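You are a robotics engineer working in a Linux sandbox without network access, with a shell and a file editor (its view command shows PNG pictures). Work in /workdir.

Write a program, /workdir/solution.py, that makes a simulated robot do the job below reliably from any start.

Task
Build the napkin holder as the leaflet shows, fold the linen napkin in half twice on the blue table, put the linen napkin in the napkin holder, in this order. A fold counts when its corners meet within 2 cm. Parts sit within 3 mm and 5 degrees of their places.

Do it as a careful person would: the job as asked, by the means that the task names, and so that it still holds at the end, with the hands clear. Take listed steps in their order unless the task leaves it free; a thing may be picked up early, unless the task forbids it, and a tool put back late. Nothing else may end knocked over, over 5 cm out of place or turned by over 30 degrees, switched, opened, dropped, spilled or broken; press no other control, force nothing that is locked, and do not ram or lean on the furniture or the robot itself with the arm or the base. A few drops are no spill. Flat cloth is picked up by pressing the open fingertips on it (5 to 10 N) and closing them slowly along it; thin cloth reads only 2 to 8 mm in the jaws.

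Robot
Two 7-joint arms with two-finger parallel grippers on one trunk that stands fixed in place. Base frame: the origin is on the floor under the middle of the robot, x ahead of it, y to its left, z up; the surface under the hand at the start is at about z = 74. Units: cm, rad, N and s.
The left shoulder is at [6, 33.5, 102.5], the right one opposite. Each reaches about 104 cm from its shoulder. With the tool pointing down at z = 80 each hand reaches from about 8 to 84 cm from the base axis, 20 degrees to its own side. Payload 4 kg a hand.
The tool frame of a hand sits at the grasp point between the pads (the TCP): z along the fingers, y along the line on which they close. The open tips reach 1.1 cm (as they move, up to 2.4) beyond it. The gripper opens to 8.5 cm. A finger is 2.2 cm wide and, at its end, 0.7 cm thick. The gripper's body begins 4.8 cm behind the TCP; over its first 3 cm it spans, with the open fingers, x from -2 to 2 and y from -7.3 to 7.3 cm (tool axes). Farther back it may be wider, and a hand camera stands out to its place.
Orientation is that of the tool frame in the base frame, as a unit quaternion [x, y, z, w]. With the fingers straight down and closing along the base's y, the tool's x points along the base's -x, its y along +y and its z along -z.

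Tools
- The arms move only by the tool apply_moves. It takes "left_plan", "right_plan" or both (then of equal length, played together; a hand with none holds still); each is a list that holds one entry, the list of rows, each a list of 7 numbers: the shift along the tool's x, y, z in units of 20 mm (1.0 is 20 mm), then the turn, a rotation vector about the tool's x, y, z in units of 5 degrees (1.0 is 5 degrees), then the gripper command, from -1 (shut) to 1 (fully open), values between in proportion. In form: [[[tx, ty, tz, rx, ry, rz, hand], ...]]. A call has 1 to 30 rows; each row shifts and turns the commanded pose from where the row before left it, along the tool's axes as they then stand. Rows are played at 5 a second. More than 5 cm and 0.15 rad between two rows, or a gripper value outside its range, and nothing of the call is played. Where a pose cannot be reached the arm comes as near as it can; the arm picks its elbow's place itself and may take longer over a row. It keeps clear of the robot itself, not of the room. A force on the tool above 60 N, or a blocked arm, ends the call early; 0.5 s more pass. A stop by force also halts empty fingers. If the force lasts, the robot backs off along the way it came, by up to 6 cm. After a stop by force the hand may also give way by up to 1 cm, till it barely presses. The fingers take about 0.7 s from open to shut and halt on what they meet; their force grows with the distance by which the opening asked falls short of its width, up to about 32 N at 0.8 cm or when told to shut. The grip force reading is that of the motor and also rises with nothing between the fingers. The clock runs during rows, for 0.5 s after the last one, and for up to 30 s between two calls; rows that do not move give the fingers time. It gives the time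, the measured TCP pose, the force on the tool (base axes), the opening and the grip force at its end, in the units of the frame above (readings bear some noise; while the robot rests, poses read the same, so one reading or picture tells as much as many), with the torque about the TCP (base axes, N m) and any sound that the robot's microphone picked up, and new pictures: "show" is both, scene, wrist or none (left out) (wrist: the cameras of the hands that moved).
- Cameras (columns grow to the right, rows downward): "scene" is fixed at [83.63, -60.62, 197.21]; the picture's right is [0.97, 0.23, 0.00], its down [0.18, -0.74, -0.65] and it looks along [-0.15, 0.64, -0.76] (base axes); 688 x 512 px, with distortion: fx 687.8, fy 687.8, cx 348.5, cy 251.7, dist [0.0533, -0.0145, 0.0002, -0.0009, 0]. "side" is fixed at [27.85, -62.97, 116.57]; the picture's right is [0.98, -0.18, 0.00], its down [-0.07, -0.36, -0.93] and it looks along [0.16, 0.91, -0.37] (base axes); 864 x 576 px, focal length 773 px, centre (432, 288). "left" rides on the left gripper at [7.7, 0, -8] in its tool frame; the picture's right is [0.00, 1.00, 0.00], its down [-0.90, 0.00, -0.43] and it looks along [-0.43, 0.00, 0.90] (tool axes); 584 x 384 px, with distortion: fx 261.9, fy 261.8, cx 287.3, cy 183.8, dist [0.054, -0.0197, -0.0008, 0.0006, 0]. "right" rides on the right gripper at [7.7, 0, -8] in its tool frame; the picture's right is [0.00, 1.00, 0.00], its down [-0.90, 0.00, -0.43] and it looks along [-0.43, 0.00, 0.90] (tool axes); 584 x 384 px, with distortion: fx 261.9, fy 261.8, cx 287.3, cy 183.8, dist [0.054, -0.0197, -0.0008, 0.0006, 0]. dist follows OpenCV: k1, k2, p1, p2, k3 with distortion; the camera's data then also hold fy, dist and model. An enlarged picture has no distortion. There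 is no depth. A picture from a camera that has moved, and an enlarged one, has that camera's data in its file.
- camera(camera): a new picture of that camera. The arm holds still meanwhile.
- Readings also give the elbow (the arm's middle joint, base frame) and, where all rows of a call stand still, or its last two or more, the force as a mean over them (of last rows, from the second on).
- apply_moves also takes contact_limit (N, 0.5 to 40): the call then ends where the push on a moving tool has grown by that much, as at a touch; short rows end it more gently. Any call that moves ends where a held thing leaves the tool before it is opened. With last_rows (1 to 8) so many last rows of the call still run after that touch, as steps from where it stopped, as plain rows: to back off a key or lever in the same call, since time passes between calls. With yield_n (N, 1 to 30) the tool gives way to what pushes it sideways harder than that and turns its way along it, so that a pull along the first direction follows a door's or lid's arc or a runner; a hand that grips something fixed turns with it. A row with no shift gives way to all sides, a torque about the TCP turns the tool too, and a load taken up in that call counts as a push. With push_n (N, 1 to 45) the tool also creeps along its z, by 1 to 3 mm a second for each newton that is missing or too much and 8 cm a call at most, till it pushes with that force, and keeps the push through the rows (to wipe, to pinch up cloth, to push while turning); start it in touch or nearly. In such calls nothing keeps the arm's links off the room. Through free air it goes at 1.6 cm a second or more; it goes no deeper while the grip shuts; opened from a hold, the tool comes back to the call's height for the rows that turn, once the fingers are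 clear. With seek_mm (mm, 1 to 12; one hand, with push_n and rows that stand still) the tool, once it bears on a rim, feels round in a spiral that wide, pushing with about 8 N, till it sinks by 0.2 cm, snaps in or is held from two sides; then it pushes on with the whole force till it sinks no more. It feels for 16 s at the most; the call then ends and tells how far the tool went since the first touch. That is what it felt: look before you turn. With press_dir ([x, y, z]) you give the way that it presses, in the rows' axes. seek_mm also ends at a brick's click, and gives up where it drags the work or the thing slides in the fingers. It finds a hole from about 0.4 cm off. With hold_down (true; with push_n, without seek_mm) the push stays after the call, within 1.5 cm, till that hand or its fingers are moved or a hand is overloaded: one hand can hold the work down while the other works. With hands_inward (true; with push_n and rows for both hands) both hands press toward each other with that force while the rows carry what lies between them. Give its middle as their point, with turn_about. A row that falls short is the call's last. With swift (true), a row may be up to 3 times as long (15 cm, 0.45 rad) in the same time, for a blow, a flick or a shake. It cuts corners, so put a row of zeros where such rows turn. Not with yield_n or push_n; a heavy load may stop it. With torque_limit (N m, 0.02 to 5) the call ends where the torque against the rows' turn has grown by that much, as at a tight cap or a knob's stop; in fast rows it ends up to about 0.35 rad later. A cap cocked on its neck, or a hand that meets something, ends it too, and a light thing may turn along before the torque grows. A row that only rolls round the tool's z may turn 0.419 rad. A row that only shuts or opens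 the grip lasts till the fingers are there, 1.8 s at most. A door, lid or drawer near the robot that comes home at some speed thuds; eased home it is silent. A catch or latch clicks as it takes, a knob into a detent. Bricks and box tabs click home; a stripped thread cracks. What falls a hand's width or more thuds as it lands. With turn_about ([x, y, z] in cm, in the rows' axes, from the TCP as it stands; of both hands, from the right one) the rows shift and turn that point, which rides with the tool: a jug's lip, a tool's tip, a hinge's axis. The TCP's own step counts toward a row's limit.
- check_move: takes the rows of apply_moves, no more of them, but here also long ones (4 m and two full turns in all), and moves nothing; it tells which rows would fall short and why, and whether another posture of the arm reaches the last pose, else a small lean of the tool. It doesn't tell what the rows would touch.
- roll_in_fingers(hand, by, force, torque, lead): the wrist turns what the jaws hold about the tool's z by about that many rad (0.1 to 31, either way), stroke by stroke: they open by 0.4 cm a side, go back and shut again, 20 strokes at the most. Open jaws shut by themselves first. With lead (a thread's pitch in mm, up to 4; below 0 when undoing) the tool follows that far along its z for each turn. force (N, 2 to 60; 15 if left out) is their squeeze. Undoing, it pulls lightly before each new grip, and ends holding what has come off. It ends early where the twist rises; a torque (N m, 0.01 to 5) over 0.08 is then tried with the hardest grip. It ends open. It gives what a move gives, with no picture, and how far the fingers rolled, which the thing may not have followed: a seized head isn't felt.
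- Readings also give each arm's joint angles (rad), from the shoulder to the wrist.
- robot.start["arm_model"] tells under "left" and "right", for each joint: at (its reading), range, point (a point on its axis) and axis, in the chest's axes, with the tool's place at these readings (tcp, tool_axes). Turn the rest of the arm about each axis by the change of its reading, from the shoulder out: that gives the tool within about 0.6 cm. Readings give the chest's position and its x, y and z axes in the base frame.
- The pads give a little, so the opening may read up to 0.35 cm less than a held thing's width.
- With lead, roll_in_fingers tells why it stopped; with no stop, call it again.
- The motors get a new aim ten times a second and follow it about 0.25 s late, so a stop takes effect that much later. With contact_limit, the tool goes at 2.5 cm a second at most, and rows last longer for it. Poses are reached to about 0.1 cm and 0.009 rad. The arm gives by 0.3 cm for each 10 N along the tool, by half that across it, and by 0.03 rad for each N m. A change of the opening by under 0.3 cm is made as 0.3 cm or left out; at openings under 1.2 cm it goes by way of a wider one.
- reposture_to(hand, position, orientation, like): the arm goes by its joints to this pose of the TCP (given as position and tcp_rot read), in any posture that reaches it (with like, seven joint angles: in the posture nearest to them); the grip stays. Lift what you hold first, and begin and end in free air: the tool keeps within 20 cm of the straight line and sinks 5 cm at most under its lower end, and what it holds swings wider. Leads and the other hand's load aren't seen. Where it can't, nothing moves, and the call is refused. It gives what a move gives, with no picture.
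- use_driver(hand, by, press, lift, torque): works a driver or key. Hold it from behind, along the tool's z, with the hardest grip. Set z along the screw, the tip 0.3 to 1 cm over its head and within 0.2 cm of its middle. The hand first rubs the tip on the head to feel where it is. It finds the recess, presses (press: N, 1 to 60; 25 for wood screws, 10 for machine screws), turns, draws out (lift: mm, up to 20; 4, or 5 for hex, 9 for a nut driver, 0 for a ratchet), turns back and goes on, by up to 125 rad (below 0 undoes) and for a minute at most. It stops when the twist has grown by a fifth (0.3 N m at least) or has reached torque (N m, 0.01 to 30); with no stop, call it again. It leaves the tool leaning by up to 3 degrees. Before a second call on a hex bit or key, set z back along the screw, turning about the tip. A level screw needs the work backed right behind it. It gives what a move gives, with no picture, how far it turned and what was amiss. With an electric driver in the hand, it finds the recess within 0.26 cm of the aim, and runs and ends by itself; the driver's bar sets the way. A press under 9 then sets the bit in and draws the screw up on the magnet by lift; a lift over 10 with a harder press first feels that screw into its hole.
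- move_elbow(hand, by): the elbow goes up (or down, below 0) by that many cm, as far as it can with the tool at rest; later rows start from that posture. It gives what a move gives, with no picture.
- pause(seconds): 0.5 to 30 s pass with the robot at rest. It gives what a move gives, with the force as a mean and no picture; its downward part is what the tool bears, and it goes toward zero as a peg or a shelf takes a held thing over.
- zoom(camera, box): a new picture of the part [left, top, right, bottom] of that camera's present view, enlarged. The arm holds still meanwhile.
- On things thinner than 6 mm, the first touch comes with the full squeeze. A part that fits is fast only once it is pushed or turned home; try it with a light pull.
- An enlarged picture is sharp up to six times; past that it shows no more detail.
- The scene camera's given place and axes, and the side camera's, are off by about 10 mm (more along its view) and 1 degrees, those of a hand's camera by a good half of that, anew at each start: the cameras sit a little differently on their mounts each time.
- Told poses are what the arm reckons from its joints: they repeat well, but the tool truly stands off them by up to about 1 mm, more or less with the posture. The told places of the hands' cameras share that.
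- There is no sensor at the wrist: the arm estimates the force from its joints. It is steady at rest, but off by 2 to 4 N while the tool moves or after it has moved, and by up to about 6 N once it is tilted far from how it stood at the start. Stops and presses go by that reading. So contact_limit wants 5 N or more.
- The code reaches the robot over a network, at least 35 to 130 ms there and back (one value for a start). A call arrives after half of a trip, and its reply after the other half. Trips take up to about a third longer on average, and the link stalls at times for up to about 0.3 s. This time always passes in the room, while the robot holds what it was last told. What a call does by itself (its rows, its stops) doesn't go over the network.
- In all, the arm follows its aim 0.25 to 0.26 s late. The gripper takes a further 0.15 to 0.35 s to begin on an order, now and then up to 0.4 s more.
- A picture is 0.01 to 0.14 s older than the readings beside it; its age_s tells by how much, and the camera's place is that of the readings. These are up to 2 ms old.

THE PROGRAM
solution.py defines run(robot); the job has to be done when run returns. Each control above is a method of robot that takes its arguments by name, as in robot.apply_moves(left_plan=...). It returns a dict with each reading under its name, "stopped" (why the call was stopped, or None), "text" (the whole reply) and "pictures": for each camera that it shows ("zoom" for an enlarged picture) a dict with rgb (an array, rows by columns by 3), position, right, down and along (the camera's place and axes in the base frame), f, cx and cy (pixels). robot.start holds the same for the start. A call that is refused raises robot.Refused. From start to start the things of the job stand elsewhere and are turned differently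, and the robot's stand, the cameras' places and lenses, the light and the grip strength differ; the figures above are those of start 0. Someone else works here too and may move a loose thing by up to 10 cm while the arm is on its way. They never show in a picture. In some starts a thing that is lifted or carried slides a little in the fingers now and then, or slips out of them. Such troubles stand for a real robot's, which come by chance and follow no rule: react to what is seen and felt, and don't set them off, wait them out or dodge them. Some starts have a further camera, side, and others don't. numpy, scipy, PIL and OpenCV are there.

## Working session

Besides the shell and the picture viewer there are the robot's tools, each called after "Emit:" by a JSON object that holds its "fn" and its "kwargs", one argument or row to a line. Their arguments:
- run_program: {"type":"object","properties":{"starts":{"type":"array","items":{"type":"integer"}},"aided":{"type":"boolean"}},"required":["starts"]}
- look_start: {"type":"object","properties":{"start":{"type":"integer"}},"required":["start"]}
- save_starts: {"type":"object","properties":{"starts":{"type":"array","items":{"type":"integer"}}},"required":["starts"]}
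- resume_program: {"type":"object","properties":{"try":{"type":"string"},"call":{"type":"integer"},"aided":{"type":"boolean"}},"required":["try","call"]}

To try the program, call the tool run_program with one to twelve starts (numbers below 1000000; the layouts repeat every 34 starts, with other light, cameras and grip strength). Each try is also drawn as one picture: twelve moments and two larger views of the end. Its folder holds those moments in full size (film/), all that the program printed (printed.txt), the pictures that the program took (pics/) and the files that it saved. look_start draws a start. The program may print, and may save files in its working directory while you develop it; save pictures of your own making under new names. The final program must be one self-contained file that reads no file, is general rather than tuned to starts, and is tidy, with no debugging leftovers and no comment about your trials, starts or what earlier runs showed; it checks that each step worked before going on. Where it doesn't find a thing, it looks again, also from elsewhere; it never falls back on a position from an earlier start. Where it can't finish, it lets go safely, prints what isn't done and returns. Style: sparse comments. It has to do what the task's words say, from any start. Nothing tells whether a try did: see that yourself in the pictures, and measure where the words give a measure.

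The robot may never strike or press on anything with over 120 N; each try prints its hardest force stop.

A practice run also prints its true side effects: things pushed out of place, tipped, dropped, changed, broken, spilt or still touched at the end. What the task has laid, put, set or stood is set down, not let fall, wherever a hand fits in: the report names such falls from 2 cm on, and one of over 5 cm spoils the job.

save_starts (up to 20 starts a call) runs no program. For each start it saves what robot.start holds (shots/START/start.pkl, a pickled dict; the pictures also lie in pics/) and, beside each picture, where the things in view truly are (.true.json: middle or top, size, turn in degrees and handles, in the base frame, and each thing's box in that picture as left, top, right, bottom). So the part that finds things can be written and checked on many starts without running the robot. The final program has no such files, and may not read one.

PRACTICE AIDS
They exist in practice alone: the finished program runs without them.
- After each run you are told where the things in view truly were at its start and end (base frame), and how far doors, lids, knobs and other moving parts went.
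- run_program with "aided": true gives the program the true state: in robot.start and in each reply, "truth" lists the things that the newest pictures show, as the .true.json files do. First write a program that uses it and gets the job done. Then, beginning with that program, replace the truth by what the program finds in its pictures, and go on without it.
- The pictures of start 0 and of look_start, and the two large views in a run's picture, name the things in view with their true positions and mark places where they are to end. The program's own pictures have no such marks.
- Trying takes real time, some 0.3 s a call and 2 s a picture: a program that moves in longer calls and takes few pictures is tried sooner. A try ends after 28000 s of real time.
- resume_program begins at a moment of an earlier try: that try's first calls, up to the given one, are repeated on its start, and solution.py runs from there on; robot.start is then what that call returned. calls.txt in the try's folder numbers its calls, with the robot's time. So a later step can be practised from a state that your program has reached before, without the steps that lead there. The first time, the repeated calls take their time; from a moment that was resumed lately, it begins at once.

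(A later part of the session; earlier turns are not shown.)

```bash
cd /workdir; cat src/fold.py
```

```text
class Folder:
    """Spreads the napkin, folds it twice and lays it in the holder, with both hands."""

    def __init__(self, builder):
        self.builder, self.rig, self.room = builder, builder.rig, builder.room
        self.left, self.right = self.hands = self.rig.left, self.rig.right
        self.near, self.span, self.beside, self.misses, self.holds = self.room.near, SIDE - 2.6, 2.25, 0, {}
        self.grid = Grid((self.near - 2, -22), (self.near + 56, 104), 0.15)
        self.outside = max(self.near - 7, 21)
        self.where = np.array([self.near + 19, 76.0])
        self.lay_out()

    def lay_out(self):
        """Shares out the table around the holder, as it now stands."""
        builder, room, grid = self.builder, self.room, self.grid
        self.base, self.solids = builder.base, [builder.base] + builder.seated() + builder.loose
        self.table = (room.grid.value(room.top, grid.xy) > 0.5) & ~grid.fill(self.base.footprint(), 0.5)
        self.lane = self.find_lane()
        self.track = max(self.lane + 1, min(self.lane + 6, math.sqrt(88.6 ** 2 - (self.near + 27.3) ** 2) - 33.5))
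        self.parked = at(self.base.centre[:2] - (5, 5), 100), down(-2.2)

    def clearance(self, pose, width=0.0, leaflet=True):
        points = hand_points(*pose, width, dense=True)
        return min([self.room.leaflet_gap(points).min()] * leaflet + [s.gap(points).min() for s in self.solids])

    def find_lane(self):
        """The least y of the napkin's right hem that the leaning right hand allows."""
        for y in np.arange(self.base.footprint()[:, 1].max() + 3, 44, 0.5):
            poses = [self.drawn(y + 1)[self.right], self.hold((self.near + 3, y + 2), 0, 1.6, 0.3)[self.right],
                     pinch_pose(self.right, np.array([self.near + 20, y + 1, TABLE]), -QUARTER, 3.8, 0.3), self.edge_pose(self.right, y, -4, 1)]
            if min(self.clearance(pose, 3.8, False) for pose in poses) > 0.9:
                break
        return float(y)

    def hold(self, start, angle, height, back=0.0, splay=(0.0, 0.3)):
        """Both hands on a line from the right fingertips at start; back swings the tips against the way of laying."""
        u = heading(angle)
        return {self.left: tip_pose(self.left, at(start + u * self.span, TABLE + height), angle - math.pi, perp(u) * back - u * splay[0]),
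                self.right: tip_pose(self.right, at(start, TABLE + height), angle - math.pi, perp(u) * back + u * splay[1])}

    def drawn(self, y):
        """Both hands far out and low over the table, at the end of a draw."""
        start = np.array([self.near + 33.3, y])
        return {**self.hold(start, QUARTER, 2.2, -0.2), self.right: tip_pose(self.right, at(start, TABLE + 2.2), self.right.bearing(start) - math.pi + 0.15)}

    def across(self, y, path, back=0.0):
        """Stations for both hands, side by side, from pairs of the distance from the near edge and the height."""
        return [self.hold(np.array([max(self.near + d, self.outside), y]), QUARTER, height, back) for d, height in path]

    def carry(self, stations, step=3.0):
        arms = list(stations[0])
        stopped = self.rig.move({arm: [s[arm] for s in stations] for arm in arms}, step)
        if stopped or min(arm.opening for arm in arms) < 0.05 or max(dist(arm.p, stations[-1][arm][0]) for arm in arms) > 3:
            raise Mishap("the napkin was not carried as planned")

    def take_up_line(self, slack=0.0):
        """Notes the distance between the pinches; gives the line that they lie on."""
        start, end = tip_of(self.right)[:2], tip_of(self.left)[:2]
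        self.span = dist(start, end) - slack
        return start, angle_of(end - start)

    def see(self, height=42, spread=8.0, park=True):
        """The outline of the napkin, looked for around where it should be."""
        left, right, grid = self.left, self.right, self.grid
        lowest, seen = np.ones(grid.xy.shape[:2], np.float32), np.zeros(grid.xy.shape[:2], bool)
        spots = [self.where + Y * s for s in sorted({-spread, spread}, key=lambda s: abs(self.where[1] + s - left.p[1]))]
        spares = [np.array([self.near + 20, y]) for y in (self.lane + 10, self.lane + 35, 88)]
        left.width = 8.5
        for k in range(7):
            goals = {left: [raised(left, 86), overhead(left, spots.pop(0), height)]}
            if park and k == 0:
                goals[right] = [raised(right, 88), self.parked]
            self.rig.move(goals)
            view = left.look()
            layer, ok = grid.seen(view, yellow(view), TABLE + 0.15)
            lowest, seen = np.where(ok, np.minimum(lowest, layer), lowest), seen | ok
            if spots:
                continue
            mask = largest(grid.grown(grid.grown((lowest > 0) & seen & self.table, -0.6), 0.6))
            mask = grid.grown(mask, 0.6) & (lowest > 0) & seen & self.table
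            beyond = grid.grown(mask, 0.6) & self.table & ~seen
            if mask.sum() * grid.cell ** 2 < 60:
                if not spares:
                    break
                spots = [spares.pop(0)]
            elif beyond.sum() > 20 and k < 5 and park:
                spots = [np.median(grid.xy[beyond], 0)]
            else:
                outline = Outline(grid, mask, seen & self.table)
                self.where = outline.centre
                dbg('seen', self, outline)
                return outline
        raise Trouble("the napkin was not found on the table")

    def gather(self, poses, width, drift):
        """Presses the open fingertips on the cloth and closes them slowly; the hands drift meanwhile."""
        rig, n = self.rig, math.ceil(width / 0.9)
        rig.move({a: [(p + UP * 0.6, R), (p + UP * 0.3, R)] for a, (p, R) in poses.items()}, step=0.7)
        rig.play({a: [(a.p, a.R, width)] * 5 for a in poses}, push_n=8)
        shares = np.clip(np.arange(n + 4) / n, 0, 1)
        widths = width * (1 - shares)
        # The tips reach farther as they close, so the hand backs off in step.
        backs = [0.8 * (tip_reach(w) - tip_reach(width)) for w in widths]
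        rig.play({a: [(a.p + drift * t - a.R[:, 2] * b, a.R, w) for t, b, w in zip(shares, backs, widths[1:])] for a in poses}, push_n=8)

    def pinch(self, poses, width, drift=np.zeros(3)):
        rig = self.rig
        for arm in poses:
            arm.width = width
        rig.move({a: [raised(a, 86), within(a, at(p, 86.5), R), (p + UP * 2.5, R)] for a, (p, R) in poses.items()})
        if max(dist(a.p, p + UP * 2.5) for a, (p, R) in poses.items()) > 0.8:
            raise Mishap("the hands did not reach the napkin")
        self.gather(poses, width, drift)
        dbg('pinched', self, poses)
        if min(a.opening for a in poses) < 0.05:
            raise Mishap("a pinch came up empty")

    def test_grip(self, arms):
        self.carry([{a: within(a, a.p + UP * 3, a.R) for a in arms}], 1.5)

    def let_go(self, arms, width=4.0):
        self.rig.play({a: [(a.p, a.R, w) for w in (width / 2, width, width, width)] for a in arms})
        self.rig.move({a: [(a.p - a.R[:, 2] * 6, None), within(a, a.p - a.R[:, 2] * 8 + UP * 8 - at(X, 0) * 6, a.R)] for a in arms}, step=3)

    def move_aside(self):
        """Lifts the crumpled napkin off whatever it covers, and lays it down farther to the left."""
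        left = self.left
        outline = self.see(park=False)
        spot = at(outline.centre + Y * 2, TABLE)
        goal = np.array([self.near + 17, spot[1] + (7 if spot[1] < 86 else -18), TABLE])
        try:
            self.pinch({left: pinch_pose(left, spot, -QUARTER, 5)}, 5)
            self.carry([{left: tip_pose(left, tip, -QUARTER)} for tip in (spot + (0, 2, 14), goal + (0, 2, 14), goal + UP * 3)], 2)
        except Mishap as mishap:
            print("Moving the napkin aside:", mishap)
        self.let_go([left], 6)

    def lowest_corner(self, plumb):
        """The lowest point of the hanging napkin, from two places of the right hand's camera."""
        right, lines = self.right, []
        way = heading(right.bearing(plumb))
        right.width = 8.5
        for side in (5, -5):
            right.go(at(plumb - way * 15 + perp(way) * side, 96), down(angle_of(way) - math.pi, way * 1.15))
            self.rig.call("pause", seconds=1.0)
            view = right.look()
            cloth = np.argwhere(cv2.morphologyEx(((yellow(view) > 0) & (view.free > 0)).astype(np.uint8), cv2.MORPH_OPEN, np.ones((3, 3))))
            ground = view.ground(cloth[:, ::-1], TABLE)
            over_table = self.grid.value(self.grid.grown(self.table, -2.0) & (self.grid.xy[..., 0] < self.room.foot[0] - 3), ground) > 0.5
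            mask = np.zeros(view.free.shape, bool)
            mask[tuple(cloth[over_table].T)] = True
            if mask.sum() < 300:
                return None
            rays = view.rays(np.argwhere(largest(mask))[:, ::-1])
            rays /= np.linalg.norm(rays, axis=1, keepdims=True)
            lines.append((view.pos, unit(rays[np.argsort(rays[:, 2] / (rays[:, :2] @ way))[:8]].mean(0))))
        across = [np.eye(3) - np.outer(d, d) for _, d in lines]
        tip = np.linalg.solve(sum(across), sum(m @ p for m, (p, _) in zip(across, lines)))
        dbg('lowest', self, tip, np.linalg.norm(across[0] @ (tip - lines[0][0])))
        return tip if np.linalg.norm(across[0] @ (tip - lines[0][0])) < 1.2 and dist(tip[:2], plumb) < 13 else None

    def inset(self):
        """How far inside a hem to pinch: both fingertips on the cloth, and deeper after a miss."""
        return 2.2 + 0.6 * (self.misses % 3)

    def hang(self, outline, plumb):
        """Lifts the napkin by a hem near a corner."""
        left = self.left
        options = []
        for score, k in outline.corners() or [(0, int(np.argmax(outline.seen)))]:
            for sense in (1, -1):
                run = outline.straight(k, sense)[0]
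                j = (k + sense * int(np.clip(run - 1.5, 6.5, 8.5) / Outline.STEP)) % len(outline.points)
                spot = at(outline.points[j] + outline.inward(j) * self.inset(), TABLE)
                for yaw in angle_of(outline.inward(j)) + np.array([QUARTER, -QUARTER]):
                    pose = pinch_pose(left, spot, yaw, 3.4)
                    if outline.seen[j] and self.clearance(pose, 3.4) > 0.8 and left.stretch(*pose) < 0:
                        options.append((score + 0.3 * min(run, 11) + 0.5 * min(left.wrist_room(*pose), 2), yaw, pose))
        if not options:
            raise Trouble("the napkin lies out of reach")
        _, yaw, pose = sorted(options, key=lambda o: -o[0])[2 * self.misses % len(options)]
        self.pinch({left: pose}, 3.4)
        self.test_grip([left])
        self.carry([{left: tip_pose(left, at(tip_of(left), 88), yaw)}, {left: tip_pose(left, at((tip_of(left)[:2] + plumb) / 2, 112), -QUARTER)},
                    {left: tip_pose(left, at(plumb, 122), -QUARTER)}], 3.5)

    def catch_corner(self, plumb):
        """Takes the lowest corner of the hanging napkin with the right hand."""
        left, right = self.left, self.right
        for z in (133, 125, 117, 130, 121, 109):
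            self.carry([{left: tip_pose(left, at(plumb, z), -QUARTER)}])
            tip = self.lowest_corner(plumb)
            if tip is None:
                continue
            if tip[2] < 86:
                self.carry([{left: tip_pose(left, tip_of(left) + UP * (86 - tip[2]), -QUARTER)}], 1.5)
                tip = at(tip, 86)
            way = heading(right.bearing(tip))
            R = down(angle_of(way) - math.pi, way * 1.35)
            p = tip + UP * 2.0 - R[:, 2] * 0.4
            right.via([(p - R[:, 2] * 7, R), (p, R)], step=2)
            right.grip(0, rows=4)
            right.grip(0)
            dbg('got', self)
            if right.opening > 0.05:
                self.span = 0.97 * dist(tip_of(left), tip + UP * 2.0)
                return
            right.go(p - R[:, 2] * 8, width=8.5)
        raise Mishap("the napkin's lowest corner was not caught")

    def tauten(self, reach=SIDE - 2.5):
        """Moves the left hand outward until the hem between the hands pulls."""
        if self.span < reach - 1.5:
            pulled = self.left.go(self.left.p + at(Y, 0) * (reach - self.span), step=0.4, contact_limit=7)
            self.take_up_line(1.2 if pulled else 0)
            dbg('taut', self, bool(pulled), round(self.span, 1), self.left.force)

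    def draw(self, y):
        """Draws the hanging napkin over the table's near edge, so that it lies out behind the hands."""
        self.carry(self.across(y, ((5, 39), (-7, 38), (-7, 19), (5, 11))), 3.4)
        self.carry(self.across(y, ((23, 9),)) + [self.drawn(y)], 2.4)
        self.where = np.array([self.near + 19, y + SIDE / 2 - 1])

    def corner_pinch(self, arm, corner, along, inward):
        return pinch_pose(arm, at(corner + along * 1.3 + inward * self.inset(), TABLE), angle_of(inward) - QUARTER, 3.4)

    def shake_out(self, outline):
        """Gets two neighbouring corners of a crumpled napkin into the hands, and draws it out."""
        left, right = self.left, self.right
        plumb = np.array([self.near + 12, 53.0])
        self.hang(outline, plumb)
        self.catch_corner(plumb)
        self.draw(self.track + 2)
        self.let_go([left], 3.5)
        self.where = np.array([self.near + 12, self.track + 24])
        outline, held = self.see(40, 0, park=False), tip_of(right)[:2]
        # The first corner along the outline has no cloth lying on its hem.
        first, poses = np.argmin(np.linalg.norm(outline.points - held, axis=1)), []
        for k in sorted((k for _, k in outline.corners()), key=lambda k: (first - k) % len(outline.points)):
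            corner, along = outline.points[k], outline.straight(k, 1)[1]
            p, R = self.corner_pinch(left, corner, along, perp(along))
            if 23 < dist(corner, held) < 38 and corner[0] < held[0] - 9 and corner[1] > held[1] + 6:
                poses += [(p, R)] * bool(min(apart((p + UP * z, R), (right.p, right.R)) for z in (0, 10)) > 3)
        ends = self.near_ends(outline)
        if not poses or ends and dist(*outline.points[ends]) > 30 and outline.points[ends, 0].max() < held[0] - 9:
            return self.let_go([right])
        self.pinch({left: poses[0]}, 3.4)
        self.test_grip([left])
        start, angle = self.take_up_line()
        self.carry([{arm: within(arm, at(arm.p, 88), arm.R) for arm in self.hands},
                    self.hold(np.array([self.near + 19, self.track]), (angle + QUARTER) / 2, 26)] + self.across(self.track, ((10, 36),)))
        self.tauten()
        self.draw(self.track)
        self.let_go(self.hands)

    def near_ends(self, outline):
        """The two near corners of the outline, if both hands can take them."""
        ends = [outline.farthest(-X - 0.8 * Y), outline.farthest(-X + 0.8 * Y)]
        right, left = outline.points[ends]
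        if 15 < dist(right, left) < 44 and left[1] - right[1] > 12:
            poses = self.end_pinches(outline, ends)
            dbg('ends', self, right, left, outline.seen[ends], [(round(self.clearance(pose, 3.4), 1), round(-pose[1][2, 2], 2)) for pose in poses.values()])
< truncated lines 265-314 >
...old(start, angle, 8), self.hold(start, angle, 20)])
        # The table's edge combs the far hem open.
        self.carry(self.across(self.track, ((-7, 20), (-7, 10), (2, 8), (18, 8)), 0.3))
        dbg('combed', self)
        self.carry(self.across(self.track, ((19, 22),)) + [self.hold(end + [5, 10], 0.8, 23, 0.1), self.hold(end + Y * run, 0, 22, 0.3, splay)], 2.8)
        dbg('hung', self)
        # A shallow touchdown keeps the hems from turning under.
        self.carry([self.hold(end + Y * d, 0, h, 0.3, splay) for d, h in ((run, 21), (run - 0.5, 17.4), (13, 13.6), (7, 7), (0, 1.6))], 2)
        self.release(-Y, ((0, 0.5), (0, 1.0), (0.2, 1.4), (0.5, 1.8), (0.8, 2), (1, 2)))
        self.where = end + (self.span / 2, 7)

    def slide(self, spot, yaw, shift, twist):
        """Shifts and twists the folded napkin under the open left fingertips, which press on this spot."""
        left = self.left
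        p, R = pinch_pose(left, at(spot + X * min(shift, 0), TABLE), yaw - math.pi, 8.5)
        p[0] -= min(shift, 0)
        left.width = 8.5
        left.via([raised(left, 86), (at(p, 86), R), (p + UP * 3.5, R)])
        left.go(p + UP * 0.6, step=0.9)
        left.push(9, rows=5)
        shares = np.r_[0, 0, 0, np.linspace(0, 1, 4 + int(max(abs(shift) / 1.2, abs(twist) / 0.085))), 1]
        self.rig.play({left: [(left.p + at(X, 0) * shift * t, turn(UP, twist * t) @ left.R, 8.5) for t in shares]}, push_n=9)
        left.go(left.p + UP * 4)
        self.where = self.where + X * shift

    def take_end(self, outline, length, overhang, depth, thickness):
        """Takes the folded napkin's near end by its faces, in both hands; gives its near and its far left corner."""
        middle, n, extent, _ = outline.frame(X)
        end, oblong = middle - n * length / 2, length > 30
        for overhang in overhang + np.array([0, 0, 0.3, 0.3, -0.2, 0.5]):
            spot = end + n * (overhang + 2)
            shift = self.near + 2 - spot[0]
            self.slide(spot + X * max(shift, 0), angle_of(n), shift, -angle_of(n))
            outline = self.see(36, 0)
            stations = [np.array([self.near + d, outline.centre[1]]) for d in (2.5, length - overhang - 3)]
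            a, b = (outline.hem(station, Y, 1.5) - Y * 0.2 for station in stations)
            n = unit(b - a) if oblong else outline.frame(X)[1]
            far = outline.hem(b - perp(n) * 3.5, n, 2.5) + perp(n) * 3.5 - n * (extent - length) / 2
            corner = np.array([far[0] - n[0] * length, a[1] - n[1] * (2.5 + overhang)])
            width = a[1] - outline.hem(stations[0], -Y, 1.5)[1] - 0.1
            end = corner - perp(n) * width / 2
            over = self.near - corner[0] - np.array([0, n[1] * width])
            dbg('corner', self, corner, far, round(width, 2), over)
            if np.abs(over - overhang).max() < 0.45:
                # The cloth draws back a little as it is lifted.
                self.holds = {self.left: (over[0] - self.beside - 0.7, depth), self.right: (over[1] - self.beside - 0.3, width - depth)}
                if self.scoop(corner[1] - depth, corner[1] - width + depth, thickness):
                    return corner, far
        raise Mishap("the napkin's end could not be taken")

    def edge_pose(self, arm, y, height, lean, out=0.0, width=8):
        """The lower fingertip beside the table's edge; it points at the edge a little, which keeps the knuckles off it."""
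        side, yaw, lean, height = (1, -math.pi, lean, height) if arm is self.left else (-1, 0, min(lean, 0.95), max(height, -3.9))
        return jaw_pose(np.array([self.near - self.beside - out, y, TABLE + height]), turn(UP, 0.18 * side) @ down(yaw, -Y * side * lean), width)

    def scoop(self, left_y, right_y, thickness):
        """Brings a finger of each hand up under the overhang and shuts the hands; backs out again if a layer is missing."""
        way = [(4, 14, 0.9, 0.5), (4, 1.5, 1, 0), (4, -4.4, 1, 0), (0, -4.4, 1, 0), (0, -3.4, 1, 0), (0, -1.5, 1, 0.3), (0, 1.2, 1.2, -0.25)]

        def pose(arm, back, *station):
            return self.edge_pose(arm, left_y + back if arm is self.left else right_y - back, *station)

        def move(stations, *pace, **kw):
            return self.rig.move({a: [pose(a, *station) for station in stations] for a in self.hands}, *pace, **kw)

        def jaws(widths):
            self.rig.play({a: [(*pose(a, *way[-1], now), then) for now, then in zip(widths, widths[1:])] for a in self.hands})
        self.left.width = self.right.width = 8
        move(way[:2])
        for k in range(2, len(way)):
            if move([way[k]], 0.9, 0.06, contact_limit=15):
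                dbg('bumped', self, k, self.rig.last['stopped'][:40], tip_of(self.left), tip_of(self.right))
                self.beside = min(self.beside + 0.15, 2.7)
                break
        else:
            jaws(np.clip(8 - 0.85 * np.arange(14), 0, 8))
            dbg('took', self)
            if self.left.opening > thickness and self.right.opening > 0.1:
                return True
            jaws(np.clip(0.85 * np.arange(14), 0, 8))
        move(way[k - 1:0:-1], 1.0, 0.08)
        move(way[:1])
        return False

    def turned(self, corner, yaw, share, leans, offset):
        """Both hands with the held end's left corner at this point, that share of the way through turning it over."""
        left, right, n, roll = self.left, self.right, heading(yaw), math.pi * share
        tips = {a: corner + at(n * math.cos(roll), -math.sin(roll)) * deep - at(perp(n) * side, 0) for a, (deep, side) in self.holds.items()}
        stop = left.plane(*tip_pose(left, tips[left], yaw, -perp(n) * leans[0], n)) - 0.35
        return {left: tip_pose(left, tips[left], min(yaw - math.pi + roll, stop), -perp(n) * leans[0], n),
                right: tip_pose(right, tips[right] + np.array(offset) * share, yaw - roll, perp(n) * leans[1], n)}

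    def drop_flaps(self, arms):
        """Opens the hands, and takes the outer fingers away so that the held hems fall flat."""
        self.rig.play({a: [(a.p, a.R, 1.3)] * 2 for a in arms})
        self.rig.play({a: [(*jaw_pose(tip_of(a), a.R, w, -1), 3.2) for w in (0, 0.6, 1.3, 1.9, 1.9, 1.9)] for a in arms})

    def fold_twice(self, outline):
        left, right = self.hands
        corner, far = self.take_end(outline, SIDE, 3.4, 2.1, 0.175)
        n = unit(far - corner)
        path = ((0.14, 6.5, 0.25), (0.4, 12, 0.5), (0.62, 11.5, 0.7), (0.82, 7.5, 0.87), (0.95, 3.2, 0.97), (1, 1.1, 1))
        self.carry([self.turned(at(corner + (far - corner) * t, TABLE + h), angle_of(n), share, (1.2 - 0.25 * t, 0.95 - 0.75 * t), (0, 0.5, 0.5))
                    for t, h, share in path], 2.0)
        dbg('took', self)
        # The left hand keeps the corners in place while the right one lets go.
        self.drop_flaps([right])
        right.via([within(right, right.p - right.R[:, 2] * 5, right.R), within(right, right.p + UP * 12 - at(n + perp(n), 0) * 5, right.R)], step=1.5)
        dbg('took', self)
        self.rig.play({left: [(*jaw_pose(tip_of(left), left.R, w), behind) for w, behind in ((0.6, 0.3), (1.2, 0.6), (1.8, 1.3), (2, 2), (2, 2), (2, 2))]})
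        left.via([(left.p + at(perp(n) * 3.5, 0.1), None), within(left, left.p + at(perp(n) * 5, 9), left.R)], step=1.2)
        self.where = far - (n + perp(n)) * SIDE / 4

    def lay_in(self, outline):
        """Takes the folded napkin by its corners and trails it over the holder's side onto the base."""
        middle, n, _, _ = outline.frame(X)
        self.slide(middle, -0.8, self.near + 14 - middle[0], QUARTER - angle_of(n))
        outline = self.see(34, 0)
        length = outline.frame(X)[2] - 0.6
        corner, _ = self.take_end(outline, length, 3.7, 2.5, 0.265)
        yaw = wrap(self.base.yaw, QUARTER)
        n = heading(yaw)
        side = self.base.centre[:2] + perp(n) * SIDE / 4
        self.carry([self.turned(at(corner + X * d, TABLE + h), 0, share, (1.1, 0.9), (0, 0.7, 0)) for d, h, share in ((3, 9, 0.25), (9, 26, 0.5))], 2.5)
        dbg('took', self)
        path = ((-17.5, 26, 0.5, 0.9), (-17.5, 19.5, 0.5, 0.9), (-11, 17.5, 0.55, 0.9), (-4, 12.5, 0.75, 0.8), (2.5, 8, 0.9, 0.55), (length / 2 - 0.4, 3.4, 1, 0.35))
        self.carry([self.turned(at(side + n * d, TABLE + h), yaw, share, (lean, lean), (0, 0.7, 0)) for d, h, share, lean in path], 2.5)
        dbg('took', self)
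        self.drop_flaps(self.hands)
        self.rig.move({a: [within(a, a.p + UP * z, a.R) for z in (5, 12)] for a in self.hands}, 1.5)

    def put_down(self):
        """Lays whatever the hands hold on the table, and lets go."""
        rig, arms = self.rig, [a for a in self.hands if 0.05 < a.opening < 1.4]
        if any(tip_of(a)[2] > TABLE + 5 or tip_of(a)[0] < self.near for a in arms):
            if len(arms) == 1:
                idle = self.right if arms == [self.left] else self.left
                idle.go(*within(idle, idle.p - idle.R[:, 2] * 3 + UP * 4, idle.R), width=4)
                idle.via([raised(idle, 90), ASIDE if idle is self.right else tip_pose(idle, (self.near + 14, 82, 100), -QUARTER)])
            self.span = min(dist(tip_of(self.left), tip_of(self.right)), 44)
            rig.move({a: [within(a, a.p + at(X, 1) * max(self.near + 8 - a.p[0], 0), a.R)] for a in arms}, 3)
            for d, height in ((12, 48 if len(arms) == 1 else 38), (15, 22), (22, 3)):
                start = at((self.near + d, self.track + (8 if arms == [self.right] else 22)), TABLE + height)
                poses = self.across(self.track, ((d, height),))[0] if len(arms) == 2 else {arms[0]: tip_pose(arms[0], start, -2.0)}
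                rig.move({a: [poses[a]] for a in arms}, 3)
            self.where = np.array([self.near + 16, self.track + 16])
        elif arms:
            rig.move({a: [(a.p + UP * min(0, TABLE + 1.8 - tip_of(a)[2]), None)] for a in arms}, 1.5)
        arms = [a for a in self.hands if a in arms or tip_of(a)[2] < TABLE + 12]
        if arms:
            self.let_go(arms)

    def look_in_holder(self):
        """Finds the holder again; gives the outline of the napkin if some of it lies there."""
        left, right, grid = self.left, self.right, self.grid
        if left.p[1] < self.base.centre[1] + 36:
            left.via([raised(left, 90), tip_pose(left, (self.near + 14, self.base.centre[1] + 45, 100), -QUARTER)])
        view, _ = self.builder.look_at_holder(right)
        self.lay_out()
        layer, seen = grid.seen(view, lemon(view), BASE_TOP + 0.4)
        cloth = grid.grown(grid.grown((layer > 0) & seen, -0.45), 0.45) & grid.fill(self.base.footprint(), 3)
        if np.sum(cloth & grid.fill(self.base.footprint(), -2.5)) * grid.cell ** 2 < 25:
            return None
        return Outline(grid, largest(cloth), seen)

    def fetch(self, outline):
        """Takes the napkin off the holder and back to the table."""
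        left, skew = self.left, wrap(self.base.yaw, QUARTER)
        spots = self.base.points([(x, y, 1.2) for x in np.arange(-8, 8.1) for y in np.arange(-8, 8.1)])
        depths = np.minimum(self.grid.value(self.grid.depth(self.grid.fill(outline.points)), spots), 4.5)
        poses = [(depth, pinch_pose(left, spot, skew - QUARTER, 5)) for depth, spot in zip(depths, spots) if depth > 1]
        options = [(depth + min(gap, 3), pose) for depth, pose in poses
                   if (gap := min(part.gap(hand_points(*pose, 5, dense=True)).min() for part in self.solids[1:])) > 0.5]
        if options:
            self.right.go(*ASIDE)
            self.pinch({left: sorted(options, key=lambda o: -o[0])[3 * self.misses % len(options)][1]}, 5)
            self.carry([{left: tip_pose(left, at(tip_of(left), 106), -QUARTER)}], 2)
            self.put_down()

    def fold_and_stow(self, middles):
        dbg('flat', self)
        self.fold_once(*middles)
        outline = self.see(40, 0)
        _, _, length, width = outline.frame(X)
        if not SIDE - 0.6 < length < SIDE + 1.2 or not SIDE / 2 - 0.3 < width < SIDE / 2 + 1.2:
            raise Mishap("the first fold is not even")
        self.fold_twice(outline)
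        outline = self.see(34, 0)
        _, _, length, width = outline.frame(X)
        if not SIDE / 2 - 0.5 < length < SIDE / 2 + 1.1 or width > SIDE / 2 + 1.6:
            raise Mishap("the second fold is not even")
        self.look_in_holder()
        self.right.go(*self.parked)
        self.lay_in(outline)
        outline = self.look_in_holder()
        dbg('stowed', self, outline)
        if not outline or outline.area < 0.2 * SIDE ** 2 or max(outline.frame(X)[2:]) > SIDE / 2 + 2.3:
            raise Mishap("the napkin does not lie folded in the holder")
        if np.abs((outline.points - self.base.centre[:2]) @ self.base.axes[:2, :2]).max() > SOCKET + 0.6:
            raise Mishap("the napkin lies over the holder's side")

    def work(self):
        areas, upset = [], False
        while self.rig.last["t"] < PATIENCE:
            try:
                stray = upset and self.look_in_holder()
                if stray:
                    self.fetch(stray)
                outline = self.see()
                area = outline.area / SIDE ** 2
                ends = self.near_ends(outline) if area > 0.42 else None
                middles = ends and area > 0.87 and self.middles(outline, ends)
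                if middles:
                    areas = []
                    return self.fold_and_stow(middles)
                draws = 1 if area < 0.65 else 2 if area < 0.87 else 4
                stuck = len(areas) >= draws and area < areas[-draws] + 0.03
                dbg('round', self, int(bool(ends and not stuck)))
                if ends and not stuck:
                    self.draw_again(outline, ends)
                    areas.append(area)
                else:
                    self.shake_out(outline)
                    areas = []
                self.misses, upset = 0, False
            except Mishap as mishap:
                print("Starting over:", mishap)
                dbg('mishap', self, mishap)
                self.misses, upset = self.misses + 1, True
                self.put_down()
        raise Trouble("the napkin did not come to lie evenly folded in the holder")


def run(robot):
    rig = Rig(robot)
    builder, folder = Builder(rig), None
    try:
        builder.build()
        builder.make_room()
        folder = Folder(builder)
        folder.work()
        print("The holder is built, and the napkin lies in it, folded twice.")
    except Trouble as trouble:
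        print(f"Stopped, because {trouble}. Not done:", *["building the holder,"] * (len(builder.filled) < 7), "folding the napkin and putting it in.")
        if builder.holding():
            builder.set_down(builder.origin)
        elif folder:
            folder.put_down()
    rig.move({arm: [raised(arm, 100)] for arm in (rig.left, rig.right)})
```

```bash
cd /workdir; cat src/base.py src/cloth.py src/dbg.py exp_full.py mk.sh
```

```text
import itertools
import math
import re

import cv2
import numpy as np
from scipy import ndimage, optimize
from scipy.spatial.transform import Rotation as Rot

UP = np.array([0.0, 0.0, 1.0])
QUARTER, WRIST = math.pi / 2, 31.0


class Trouble(Exception):
    """The job cannot be finished."""


class Mishap(Trouble):
    """A step did not work; the work goes on from a fresh look."""


def unit(v):
    v = np.asarray(v, float)
    return v / (np.linalg.norm(v) + 1e-12)


def capped(v, length):
    return unit(v) * min(np.linalg.norm(v), length)


def dist(a, b):
    return float(np.linalg.norm(np.asarray(a, float) - np.asarray(b, float)))


def wrap(a, period=2 * math.pi):
    return (a + period / 2) % period - period / 2


def heading(a):
    return np.array([math.cos(a), math.sin(a)])


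def angle_of(v):
    return math.atan2(v[1], v[0])


def perp(v):
    return np.array([-v[1], v[0]])


def spun(v, a):
    return np.asarray(v) * math.cos(a) + perp(v) * math.sin(a)


def at(xy, z):
    return np.array([xy[0], xy[1], z], float)


def turn(axis, a):
    return Rot.from_rotvec(unit(axis) * a).as_matrix()


def rotvec(R):
    return Rot.from_matrix(R).as_rotvec()


def down(yaw, tilt=(0.0, 0.0)):
    """Fingers down with the camera looking along yaw; tilt (rad, level vector) swings the tips that way."""
    return Rot.from_rotvec([tilt[1], -tilt[0], 0]).as_matrix() @ turn(UP, yaw) @ np.diag([-1.0, 1.0, -1.0])


def split(R):
    """The yaw and tilt of tool axes."""
    tilt = unit(R[:2, 2]) * math.acos(np.clip(-R[2, 2], -1, 1))
    return angle_of(-(down(0, tilt) @ np.diag([-1.0, 1.0, -1.0])).T @ R[:, 0]), tilt


def tip_reach(width):
    """How far the fingertips stand beyond the TCP at this opening."""
    return math.sqrt(5.715 ** 2 - (width / 2 - 0.49) ** 2) - 3.25


class Leg:
    def __init__(self, p, shift, yaw, change, tilt, bend, level):
        self.p, self.shift, self.yaw, self.change, self.tilt, self.bend, self.level = p, shift, yaw, change, tilt, bend, level
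        self.length, self.angle = np.linalg.norm(shift), abs(change) + np.linalg.norm(bend)

    def pose(self, t):
        lean = self.tilt + self.bend * t
        if self.level:
            lean = (1 - t) * spun(self.tilt, self.change * t) + t * spun(self.tilt + self.bend, self.change * (t - 1))
        return self.p + self.shift * t, down(self.yaw + self.change * t, lean)


class Arm:
    def __init__(self, rig, name):
        self.rig, self.name = rig, name
        self.width = 8.5
        self.shoulder = np.array([6.0, 33.5 if name == "left" else -33.5, 102.5])
        self.roll_sign = -1 if name == "left" else 1
        self.fix, self.cast = np.zeros(6), None

    def read(self, key):
        return self.rig.last[f"{self.name}_{key}"]

    p = property(lambda self: np.array(self.read("position"), float))
    R = property(lambda self: Rot.from_quat(self.read("tcp_rot")).as_matrix())
    q = property(lambda self: np.array(self.read("joint angles"), float))
    force = property(lambda self: np.array(self.read("ft_force"), float))
    opening = property(lambda self: float(self.read("gripper_width")))

    def rows(self, poses):
        p, R, out = self.p, self.R, []
        for pn, Rn, w in poses:
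            shift, spin = capped(R.T @ (pn - p), 4.9), capped(rotvec(R.T @ Rn), 0.148)
            out.append([*map(float, shift / 2), *map(float, spin / math.radians(5)), float(np.clip(w / 4.25 - 1, -1, 1))])
            p, R = p + R @ shift, R @ Rot.from_rotvec(spin).as_matrix()
        return out

    def bearing(self, p):
        return angle_of(np.asarray(p)[:2] - self.shoulder[:2])

    def plane(self, p, R):
        """The direction from the shoulder to the wrist."""
        return self.bearing(p - WRIST * R[:, 2])

    def wrist_room(self, p, R):
        """How far the wrist's roll stays from its stop, which lies where the camera faces the shoulder."""
        return abs(wrap(split(R)[0] - self.plane(p, R)))

    def stretch(self, p, R):
        """How far the wrist would stand beyond its reach."""
        return dist(p - WRIST * R[:, 2], self.shoulder) - 71

    def bend(self, p, R):
        """How far the wrist would be bent, with the elbow up."""
        d = p - WRIST * R[:, 2] - self.shoulder
        length = np.linalg.norm(d)
        rise = math.asin(d[2] / length) - math.acos(np.clip((length ** 2 - 782) / (62.9 * length), -1, 1))
        return math.acos(at(unit(d[:2]) * math.cos(rise), math.sin(rise)) @ R[:, 2])

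    def look(self):
        picture = self.rig.call("camera", camera=self.name)["pictures"][self.name]
        if self.cast is None:
            self.cast = View(picture, self.fix, self.opening).colour_cast()
        return View(picture, self.fix, self.opening, self.cast)

    def unwound(self, p, R):
        return self.plane(p, R) + (split(R)[0] - self.plane(p, R)) % (2 * math.pi) - 2 * math.pi

    def legs(self, goals, level=False):
        """Straight legs through the goals, rolling the way the wrist can; level keeps a held thing level."""
        p, R, out = self.p, self.R, []
        yaw, tilt = split(R)
        mid = self.plane(p, R) - math.pi + self.q[6] * self.roll_sign
        yaw = mid + wrap(yaw - mid)
        for pn, Rn in goals:
            pn, Rn = (p if pn is None else np.asarray(pn, float)), (R if Rn is None else Rn)
            change, bend = self.unwound(pn, Rn) - yaw, split(Rn)[1] - tilt
            if abs(wrap(change)) < 0.05 and dist(p, pn) < 12:
                change = wrap(change)
            out.append(Leg(p, pn - p, yaw, change, tilt, bend, level))
            p, R, yaw, tilt = pn, Rn, yaw + change, tilt + bend
        return out

    def go(self, p=None, R=None, width=None, step=4.5, spin=0.14, **kw):
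        if width is not None:
            self.width = width
        return self.via([(p, R)], step, spin, **kw)

    def via(self, goals, step=4.5, spin=0.14, level=False, **kw):
        return self.rig.move({self: goals}, step, spin, level, **kw)

    def push(self, force, rows=4, **kw):
        return self.rig.play({self: [(self.p, self.R, self.width)] * rows}, push_n=force, press_dir=[*map(float, -self.R[2])], **kw)

    def grip(self, width, rows=1, **kw):
        widths = np.linspace(self.width, width, rows + 1)[1:]
        return self.rig.play({self: [(self.p, self.R, w) for w in widths]}, **kw)


class Rig:
    def __init__(self, robot):
        self.robot = robot
        self.last = dict(robot.start)
        self.left, self.right = Arm(self, "left"), Arm(self, "right")

    def call(self, name, **kw):
        try:
            reply = getattr(self.robot, name)(**kw)
        except self.robot.Refused as refusal:
            raise Mishap(f"a call was refused: {refusal}") from refusal
        self.last.update(reply)
        return reply

    def move(self, goals, step=4.5, spin=0.14, level=False, **kw):
        """Moves one or both hands through their goals, in step with each other."""
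        paths = {arm: [] for arm in goals}
        for k, legs in enumerate(zip(*(arm.legs(g, level) for arm, g in goals.items()))):
            if k == 0 or any(leg.length > 0.2 or leg.angle > 0.002 for leg in legs):
                n = max(1, math.ceil(max(max(leg.length / step, leg.angle / spin) for leg in legs)))
                for arm, leg in zip(goals, legs):
                    paths[arm] += [(*leg.pose(t), arm.width) for t in np.arange(1, n + 1) / n]
        return self.play(paths, **kw)

    def play(self, paths, **kw):
        """Plays pose lists for one or both arms, going on after a row that fell short; gives the reason for a stop, if any."""
        n, done, shortfalls = max(map(len, paths.values())), 0, 0
        paths = {a: ps + [ps[-1]] * (n - len(ps)) for a, ps in paths.items()}
        while done < n:
            size = math.ceil((n - done) / math.ceil((n - done) / 30))
            reply = self.call("apply_moves", **{f"{a.name}_plan": [a.rows(ps[done:done + size])] for a, ps in paths.items()}, **kw)
            short = re.search(r"\(row (\d+):.*short by", reply["text"])
            done, shortfalls = done + (int(short[1]) if short else size), shortfalls + bool(short)
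            for a, ps in paths.items():
                a.width = ps[done - 1][2]
            if reply["stopped"] or shortfalls > 5:
                return reply["stopped"] or "out of reach"
        return None


SIDE, PATIENCE = 35.5, 2600
X, Y = np.eye(2)


def tip_of(arm):
    return arm.p + arm.R[:, 2] * tip_reach(arm.opening)


def tip_pose(arm, tip, yaw, lean=(0.0, 0.0), way=None):
    """The pose with the shut fingertips at tip, leaning as given and then this way as far as the reach requires."""
    tip = np.asarray(tip, float)
    way = heading(arm.bearing(tip)) if way is None else way
    for a in sorted(np.arange(-25, 65) * 0.02, key=abs):
        R = down(yaw, np.asarray(lean) + way * a)
        p = tip - R[:, 2] * tip_reach(0)
        if -43 < arm.stretch(p, R) < -1 and arm.bend(p, R) < 1.9:
            break
    return p, R


def within(arm, p, R):
    """The pose, drawn back towards the shoulder as far as the reach requires."""
    return p - at(heading(arm.plane(p, R)), 0) * 1.1 * max(arm.stretch(p, R) + 0.7, 0), R


def raised(arm, z):
    return within(arm, at(arm.p, max(arm.p[2], z)), arm.R)


def apart(one, other):
    """Roughly the gap between two hands in these poses."""
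    balls = np.array([(0, 0, 0, 2.5), (0, 4, -6, 3.3), (0, -4, -6, 3.3), (7.7, 0, -9, 4), (0, 0, -14, 5.5), (0, 0, -22, 6), (0, 0, -31, 6.5), (0, 0, -40, 6.5)])
    a, b = (p + balls[:, :3] @ R.T for p, R in (one, other))
    return (np.linalg.norm(a[:, None] - b, axis=2) - balls[:, 3] - balls[:, 3:]).min()


def pinch_pose(arm, spot, yaw, width, least=0.0):
    """Open fingertips on the spot; the hand leans about the line on which they close, so that both touch."""
    outward = heading(yaw) @ heading(arm.bearing(spot))
    way = heading(yaw) * np.sign(outward) if abs(outward) > 0.4 or least else heading(arm.bearing(spot))
    R = tip_pose(arm, spot, yaw, way * least, way)[1]
    low_edge = at(R[:2, 0] * np.clip(-R[2, 0] * 8, -1, 1), -1.1 * abs(R[2, 0]) - (width / 2 + 0.5) * abs(R[2, 1]))
    return spot - low_edge - R[:, 2] * tip_reach(width), R


def jaw_pose(point, R, width, finger=1):
    """The pose with the pad of the lower (1) or the upper (-1) fingertip at this point."""
    return point + R[:, 1] * np.sign(R[2, 1]) * finger * width / 2 - R[:, 2] * tip_reach(width), R


def overhead(arm, centre, height, yaw=-QUARTER):
    """The pose from which the hand's camera has this point of the table in the middle of its free field."""
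    for a in np.arange(0, 0.8, 0.02):
        R = down(yaw, heading(arm.bearing(centre)) * a)
        ray = R @ [-0.25, 0, 0.99]
        p = at(centre, TABLE) + ray * height / ray[2] - R @ [7.7, 0, -8]
        if arm.stretch(p, R) < -1:
            break
    return p, R


def yellow(view):
    """From -1 to 1: the napkin against the blue top."""
    warm = (view.warm - np.interp(view.light, (480, 700), (0.14, 0.03))) / 0.05
    return np.clip(np.minimum(warm, (view.tint - 10) / 5), -1, 1).astype(np.float32)


def lemon(view):
    """From -1 to 1: the napkin against wood, which is redder."""
    hue = view.colour ** 2 @ [-1, 3, -2] / (view.light + 12)
    return np.clip((hue - np.interp(view.light, (600, 720), (0.28, 0.14))) / 0.05, -1, 1).astype(np.float32)


class Outline:
    """The napkin's outline on a level plane, anticlockwise in steps of STEP."""
    STEP = 0.2

    def __init__(self, grid, mask, known):
        contours, _ = cv2.findContours(mask.astype(np.uint8), cv2.RETR_EXTERNAL, cv2.CHAIN_APPROX_NONE)
        line = max(contours, key=cv2.contourArea)[:, 0, ::-1] * grid.cell + grid.lo
        line = ndimage.gaussian_filter1d(line, 1.0, axis=0, mode="wrap")
        area = cv2.contourArea(line.astype(np.float32), True)
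        line = np.vstack([line, line[:1]])[::1 if area > 0 else -1]
        run = np.r_[0, np.cumsum(np.linalg.norm(np.diff(line, axis=0), axis=1))]
        self.points = np.stack([np.interp(np.arange(0, run[-1], self.STEP), run, c) for c in line.T], 1)
        self.area, self.centre = abs(area), grid.xy[mask].mean(0)
        self.seen = grid.value(grid.grown(~known, 0.45), self.points, 1) < 0.5

    def along(self, k, by):
        return self.points[(k + np.round(np.asarray(by) / self.STEP).astype(int)) % len(self.points)]

    def inward(self, k):
        return perp(unit(self.along(k, 1.2) - self.along(k, -1.2)))

    def straight(self, k, sense, slack=0.35):
        """How far the outline runs straight from point k, and in which direction."""
        for length in np.arange(2.0, 40, 0.4):
            line = self.along(k, sense * np.arange(0.8, length + 0.5, self.STEP))
            way = unit(line[-1] - line[0])
            if np.abs((line - line[0]) @ perp(way)).max() > slack or not self.seen[(k + sense * int(length / self.STEP)) % len(self.seen)]:
                break
        return length, unit(self.along(k, sense * min(length, 8)) - self.along(k, sense * 0.8))

    def corners(self):
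        """Convex corners as (score, index); a square one that stands out between straight hems scores most."""
        ahead, behind = (np.roll(self.points, -s * 12, 0) - self.points for s in (1, -1))
        bend = wrap(np.arctan2(*ahead.T[::-1]) - np.arctan2(*-behind.T[::-1]))
        found = []
        for k in np.flatnonzero((bend == ndimage.maximum_filter1d(bend, 21, mode="wrap")) & (bend > 0.7) & self.seen):
            (a, one), (b, other) = self.straight(k, 1), self.straight(k, -1)
            found.append((min(a, b, 7) + 0.3 * min(max(a, b), 12) - 6 * abs(one @ other) + 0.4 * dist(self.points[k], self.centre), k))
        return sorted(found, reverse=True)

    def farthest(self, way):
        return int(np.argmax(self.points @ way))

    def hem(self, through, way, half=2.0):
        """Where the outline crosses the line through a point, going this way."""
        d = self.points - through
        along = (d @ way)[(np.abs(d @ perp(way)) < half) & (d @ way > 0)]
        if not len(along):
            raise Mishap("the napkin does not lie where it should")
        return through + way * np.median(along[along > along.max() - 2.5])

    def frame(self, way):
        """The middle, the axis nearest to this way and the two extents of the enclosing rectangle."""
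        centre, _, degrees = cv2.minAreaRect(self.points.astype(np.float32))
        axis = spun(way, wrap(math.radians(degrees) - angle_of(way), QUARTER))
        return np.array(centre), axis, np.ptp(self.points @ axis), np.ptp(self.points @ perp(axis))

import pickle, traceback, time
ORDER = []
T0 = time.time()
NAP = False
LOG = open('log.txt', 'w')
VIEWS = []
np.set_printoptions(precision=2, suppress=True, linewidth=200)
def log(*a):
    print(*a, file=LOG, flush=True)
def truth(rig, name):
    return [t for t in rig.last.get('truth', []) if t['name'] == name and 'centre' in t]
def nap(rig):
    t = truth(rig, 'linen napkin')
    return t[0] if t else None
def st(rig, tag, arms='L'):
    o = f"[{rig.last['t']:.0f}s c{rig.calls} v{len(VIEWS)-1}] {tag}"
    for a in (rig.left, rig.right):
        if a.name[0].upper() in arms:
            o += f" {a.name[0].upper()} p={a.p} F={a.force} w={a.opening} gf={a.read('grip_force')}"
    n = nap(rig)
    if n and NAP: o += f" nap={n['own_corners']} open={n['lies_open']} top={n['top_z']}"
    log(o)
Rig.calls = 0
_call = Rig.call
def call(self, name, **kw):
    r = _call(self, name, **kw); self.calls += 1
    if 'short' in r['text'] or 'reach' in r['text']: log('   TEXT', ' | '.join(l for l in r['text'].split('\n') if 'short' in l or 'reach' in l)[:300], self.left.q, self.right.q, self.left.p, self.right.p, [x.name+':'+str(x.lineno) for x in traceback.extract_stack()[-6:-2]])
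    if r.get('stopped') and ('force on the tool changed' not in r['stopped'] or 'contact_limit' not in kw): log('   STOP', r['stopped'][:200])
    if 'seek_mm' in kw: log('   SEEK', r['text'][:260].replace('\n', ' '))
    return r
Rig.call = call
_look = Arm.look
def look(self):
    v = _look(self); pic = dict(self.rig.last['pictures'][self.name]); pic['rgb'] = None
    VIEWS.append(dict(arm=self.name, pic=pic, opening=self.opening, p=self.p, R=self.R, fix=self.fix, cast=self.cast, truth=self.rig.last.get('truth'), call=self.rig.calls))
    cv2.imwrite(f'v{len(VIEWS)-1:03d}.png', v.rgb[..., ::-1])
    pickle.dump(VIEWS, open('views.pkl', 'wb'))
    return v
Arm.look = look
def err(rig, box):
    name, per = {21.2: ('side slat', 180), 2.0: ('corner post', 90), 27.8: ('napkin holder', 90)}[box.size[0]]
    T = truth(rig, name)
    if not T: return f'at {box.centre}'
    t = min(T, key=lambda t: dist(t['centre'], box.centre))
    return f"err {box.centre - t['centre']} {wrap(math.degrees(box.yaw) - t['yaw'], per):.0f} tilt {t['tilt']}/{math.degrees(math.acos(min(1,abs(box.axes[2,2])))):.1f}"
def dbg(tag, self, *a):
    if tag == 'strays':
        for t, b, sh, sc, r in a[0][:3]: log(f'   stray {t:.2f} {sh:.2f} {sc:.2f}', b.centre, b.axes[2])
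        return
    rig = self.rig
    if tag == 'cal': st(rig, f'cal {a[0]:.2f} {a[1][:, :3].ravel()} {err(rig, self.base)}', '')
    elif tag == 'parts':
        st(rig, 'parts ' + ' '.join(f'{b.size[0]}{b.centre}' for b in self.loose), '')
        T = {tuple(t['centre']): t for w in VIEWS[-9:] for t in w['truth'] or [] if t['name'] in ('side slat', 'corner post') and 'centre' in t}
        for t in T.values():
            if all(dist(t['centre'], b.centre) > 0.5 for b in self.loose + self.seated()): log('   TRUE', t['name'], t['centre'], t['yaw'], t['tilt'])
        VIEWS[-1]['state'] = dict(base=self.base.__dict__, known=[b.__dict__ for b in self.loose + self.seated()], filled=list(self.filled)); pickle.dump(VIEWS, open('views.pkl', 'wb'))
    elif tag in ('base', 'part'): st(rig, f'{tag} {a[1]:.2f} {err(rig, a[0])}', '')
    elif tag == 'grasp':
        h = self.held_box(); VIEWS[-1]['held'] = (self.held.size, self.held.centre, self.held.axes)
        st(rig, f'{tag} {a[1]:.2f} {err(rig, a[0])} moved {a[0].centre - h.centre} {np.degrees(rotvec(h.axes.T @ a[0].axes))}', '')
    elif tag == 'hover': st(rig, f'hover {self.held_box().centre - a[0].centre} lean {np.linalg.norm(split(self.arm.R)[1]):.2f}')
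    elif tag == 'seek': st(rig, f'seek {self.held_box().centre - a[0].centre}')
    elif tag == 'press': st(rig, f'press {a[1]:.2f}')
    elif tag == 'lifted': st(rig, tag)
    elif tag == 'seen':
        o = a[0]; M, n, l, w = o.frame(X); VIEWS[-1]['outline'] = o.points; pickle.dump(VIEWS, open('views.pkl', 'wb'))
        st(rig, f'seen area {o.area / SIDE ** 2:.3f} M {M} a {angle_of(n):.2f} size {l:.2f} {w:.2f} hidden {np.sum(~o.seen)} {K(rig)}', '')
    elif tag == 'pinched': st(rig, 'pinched ' + ' '.join(f'{arm.name[0]} {tip_of(arm)} lean {np.linalg.norm(split(R)[1]):.2f} F {arm.force[2]} w {arm.opening}' for arm, (p, R) in a[0].items()), '')
    elif tag in ('hung', 'in', 'end', 'got', 'combed'):
        if rig.last.get('truth') is not None: rig.left.look(); rig.right.look() if tag not in ('hung', 'combed') else 0
        st(rig, f'{tag} w {rig.left.opening} {rig.right.opening} {K(rig)}' + (f' tip {tip_of(rig.right)}' if tag == 'got' else ''), '')
    elif tag == 'took':
        if rig.last.get('truth') is not None: rig.left.look()
        n = nap(rig); k = np.array(n['own_corners'])[ORDER] if n and ORDER else None
        st(rig, f"took w {rig.left.opening} {rig.right.opening} tips {tip_of(rig.left)} {tip_of(rig.right)} K {str(k.tolist()).replace(' ','') if k is not None else ''} top {n and n['top_z']}", '')
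    elif tag == 'flat':
        n = nap(rig)
        if n:
            k = np.array(n['own_corners'])[:, :2]; ORDER[:] = [int(np.argmax(k @ w)) for w in ((-1, -1), (1, -1), (1, 1), (-1, 1))]
    elif tag == 'mishap': ORDER[:] = []; st(rig, f'mishap {a[0]} w {rig.left.opening} {rig.right.opening}', '')
    elif tag == 'stowed':
        o = a[0]; st(rig, 'stowed ' + (f"area {o.area / SIDE ** 2:.3f} size {o.frame(X)[2]:.2f} {o.frame(X)[3]:.2f} off {o.frame(X)[0] - self.base.centre[:2]} out {np.abs((o.points - self.base.centre[:2]) @ self.base.axes[:2, :2]).max():.1f}" if o else 'none') + f' {K(rig)}', '')
    elif tag == 'lowest': st(rig, f'lowest {a[0]} {a[1]:.2f} {K(rig)}', '')
    else: st(rig, tag + ' ' + ' '.join(map(str, a)), '')
def K(rig):
    n = nap(rig)
    if not n: return ''
    k = np.array(n['own_corners']); d = sorted(dist(k[i], k[j]) for i in range(4) for j in range(i))
    if ORDER:
        k = k[ORDER]
        if d[-1] > 20: return f"F1 near {(k[0] - k[1]).round(1)} far {(k[3] - k[2]).round(1)} z {k[:, 2]}"
        c = (k - k.mean(0)).round(1)
        return f"F2 max {d[-1]:.1f} x {c[:, 0]} y {c[:, 1]} z {k[:, 2]} top {n['top_z']}"
    return f"K {str(k.tolist()).replace(' ','')} pairs {d[0]:.1f} {d[1]:.1f} max {d[-1]:.1f} top {n['top_z']}"
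_legs = Arm.legs
def legs(self, goals, level=False):
    out = _legs(self, goals, level)
    if self.opening < 1.1 and self.opening > 0.05 and max(abs(l.change) for l in out) > 3.3: log('   LONG ROLL', self.name, [round(l.change, 1) for l in out], [x.name+':'+str(x.lineno) for x in traceback.extract_stack()[-6:-2]])
    return out
Arm.legs = legs

_run = run
def run(robot):
    global PATIENCE
    PATIENCE = 850
    log(time.ctime())
    try: _run(robot)
    except Exception: log(traceback.format_exc())
    log('DONE', time.ctime())
_lay = Folder.lay_out
def lay_out(self):
    _lay(self); log('lane', self.lane, self.near, self.base.centre, round(wrap(self.base.yaw, QUARTER), 2), time.ctime())
Folder.lay_out = lay_out
cat src/base.py src/vision.py src/parts.py src/stray.py src/build.py src/cloth.py src/fold.py src/dbg.py "$@" > solution.py; python3 -m py_compile solution.py
```

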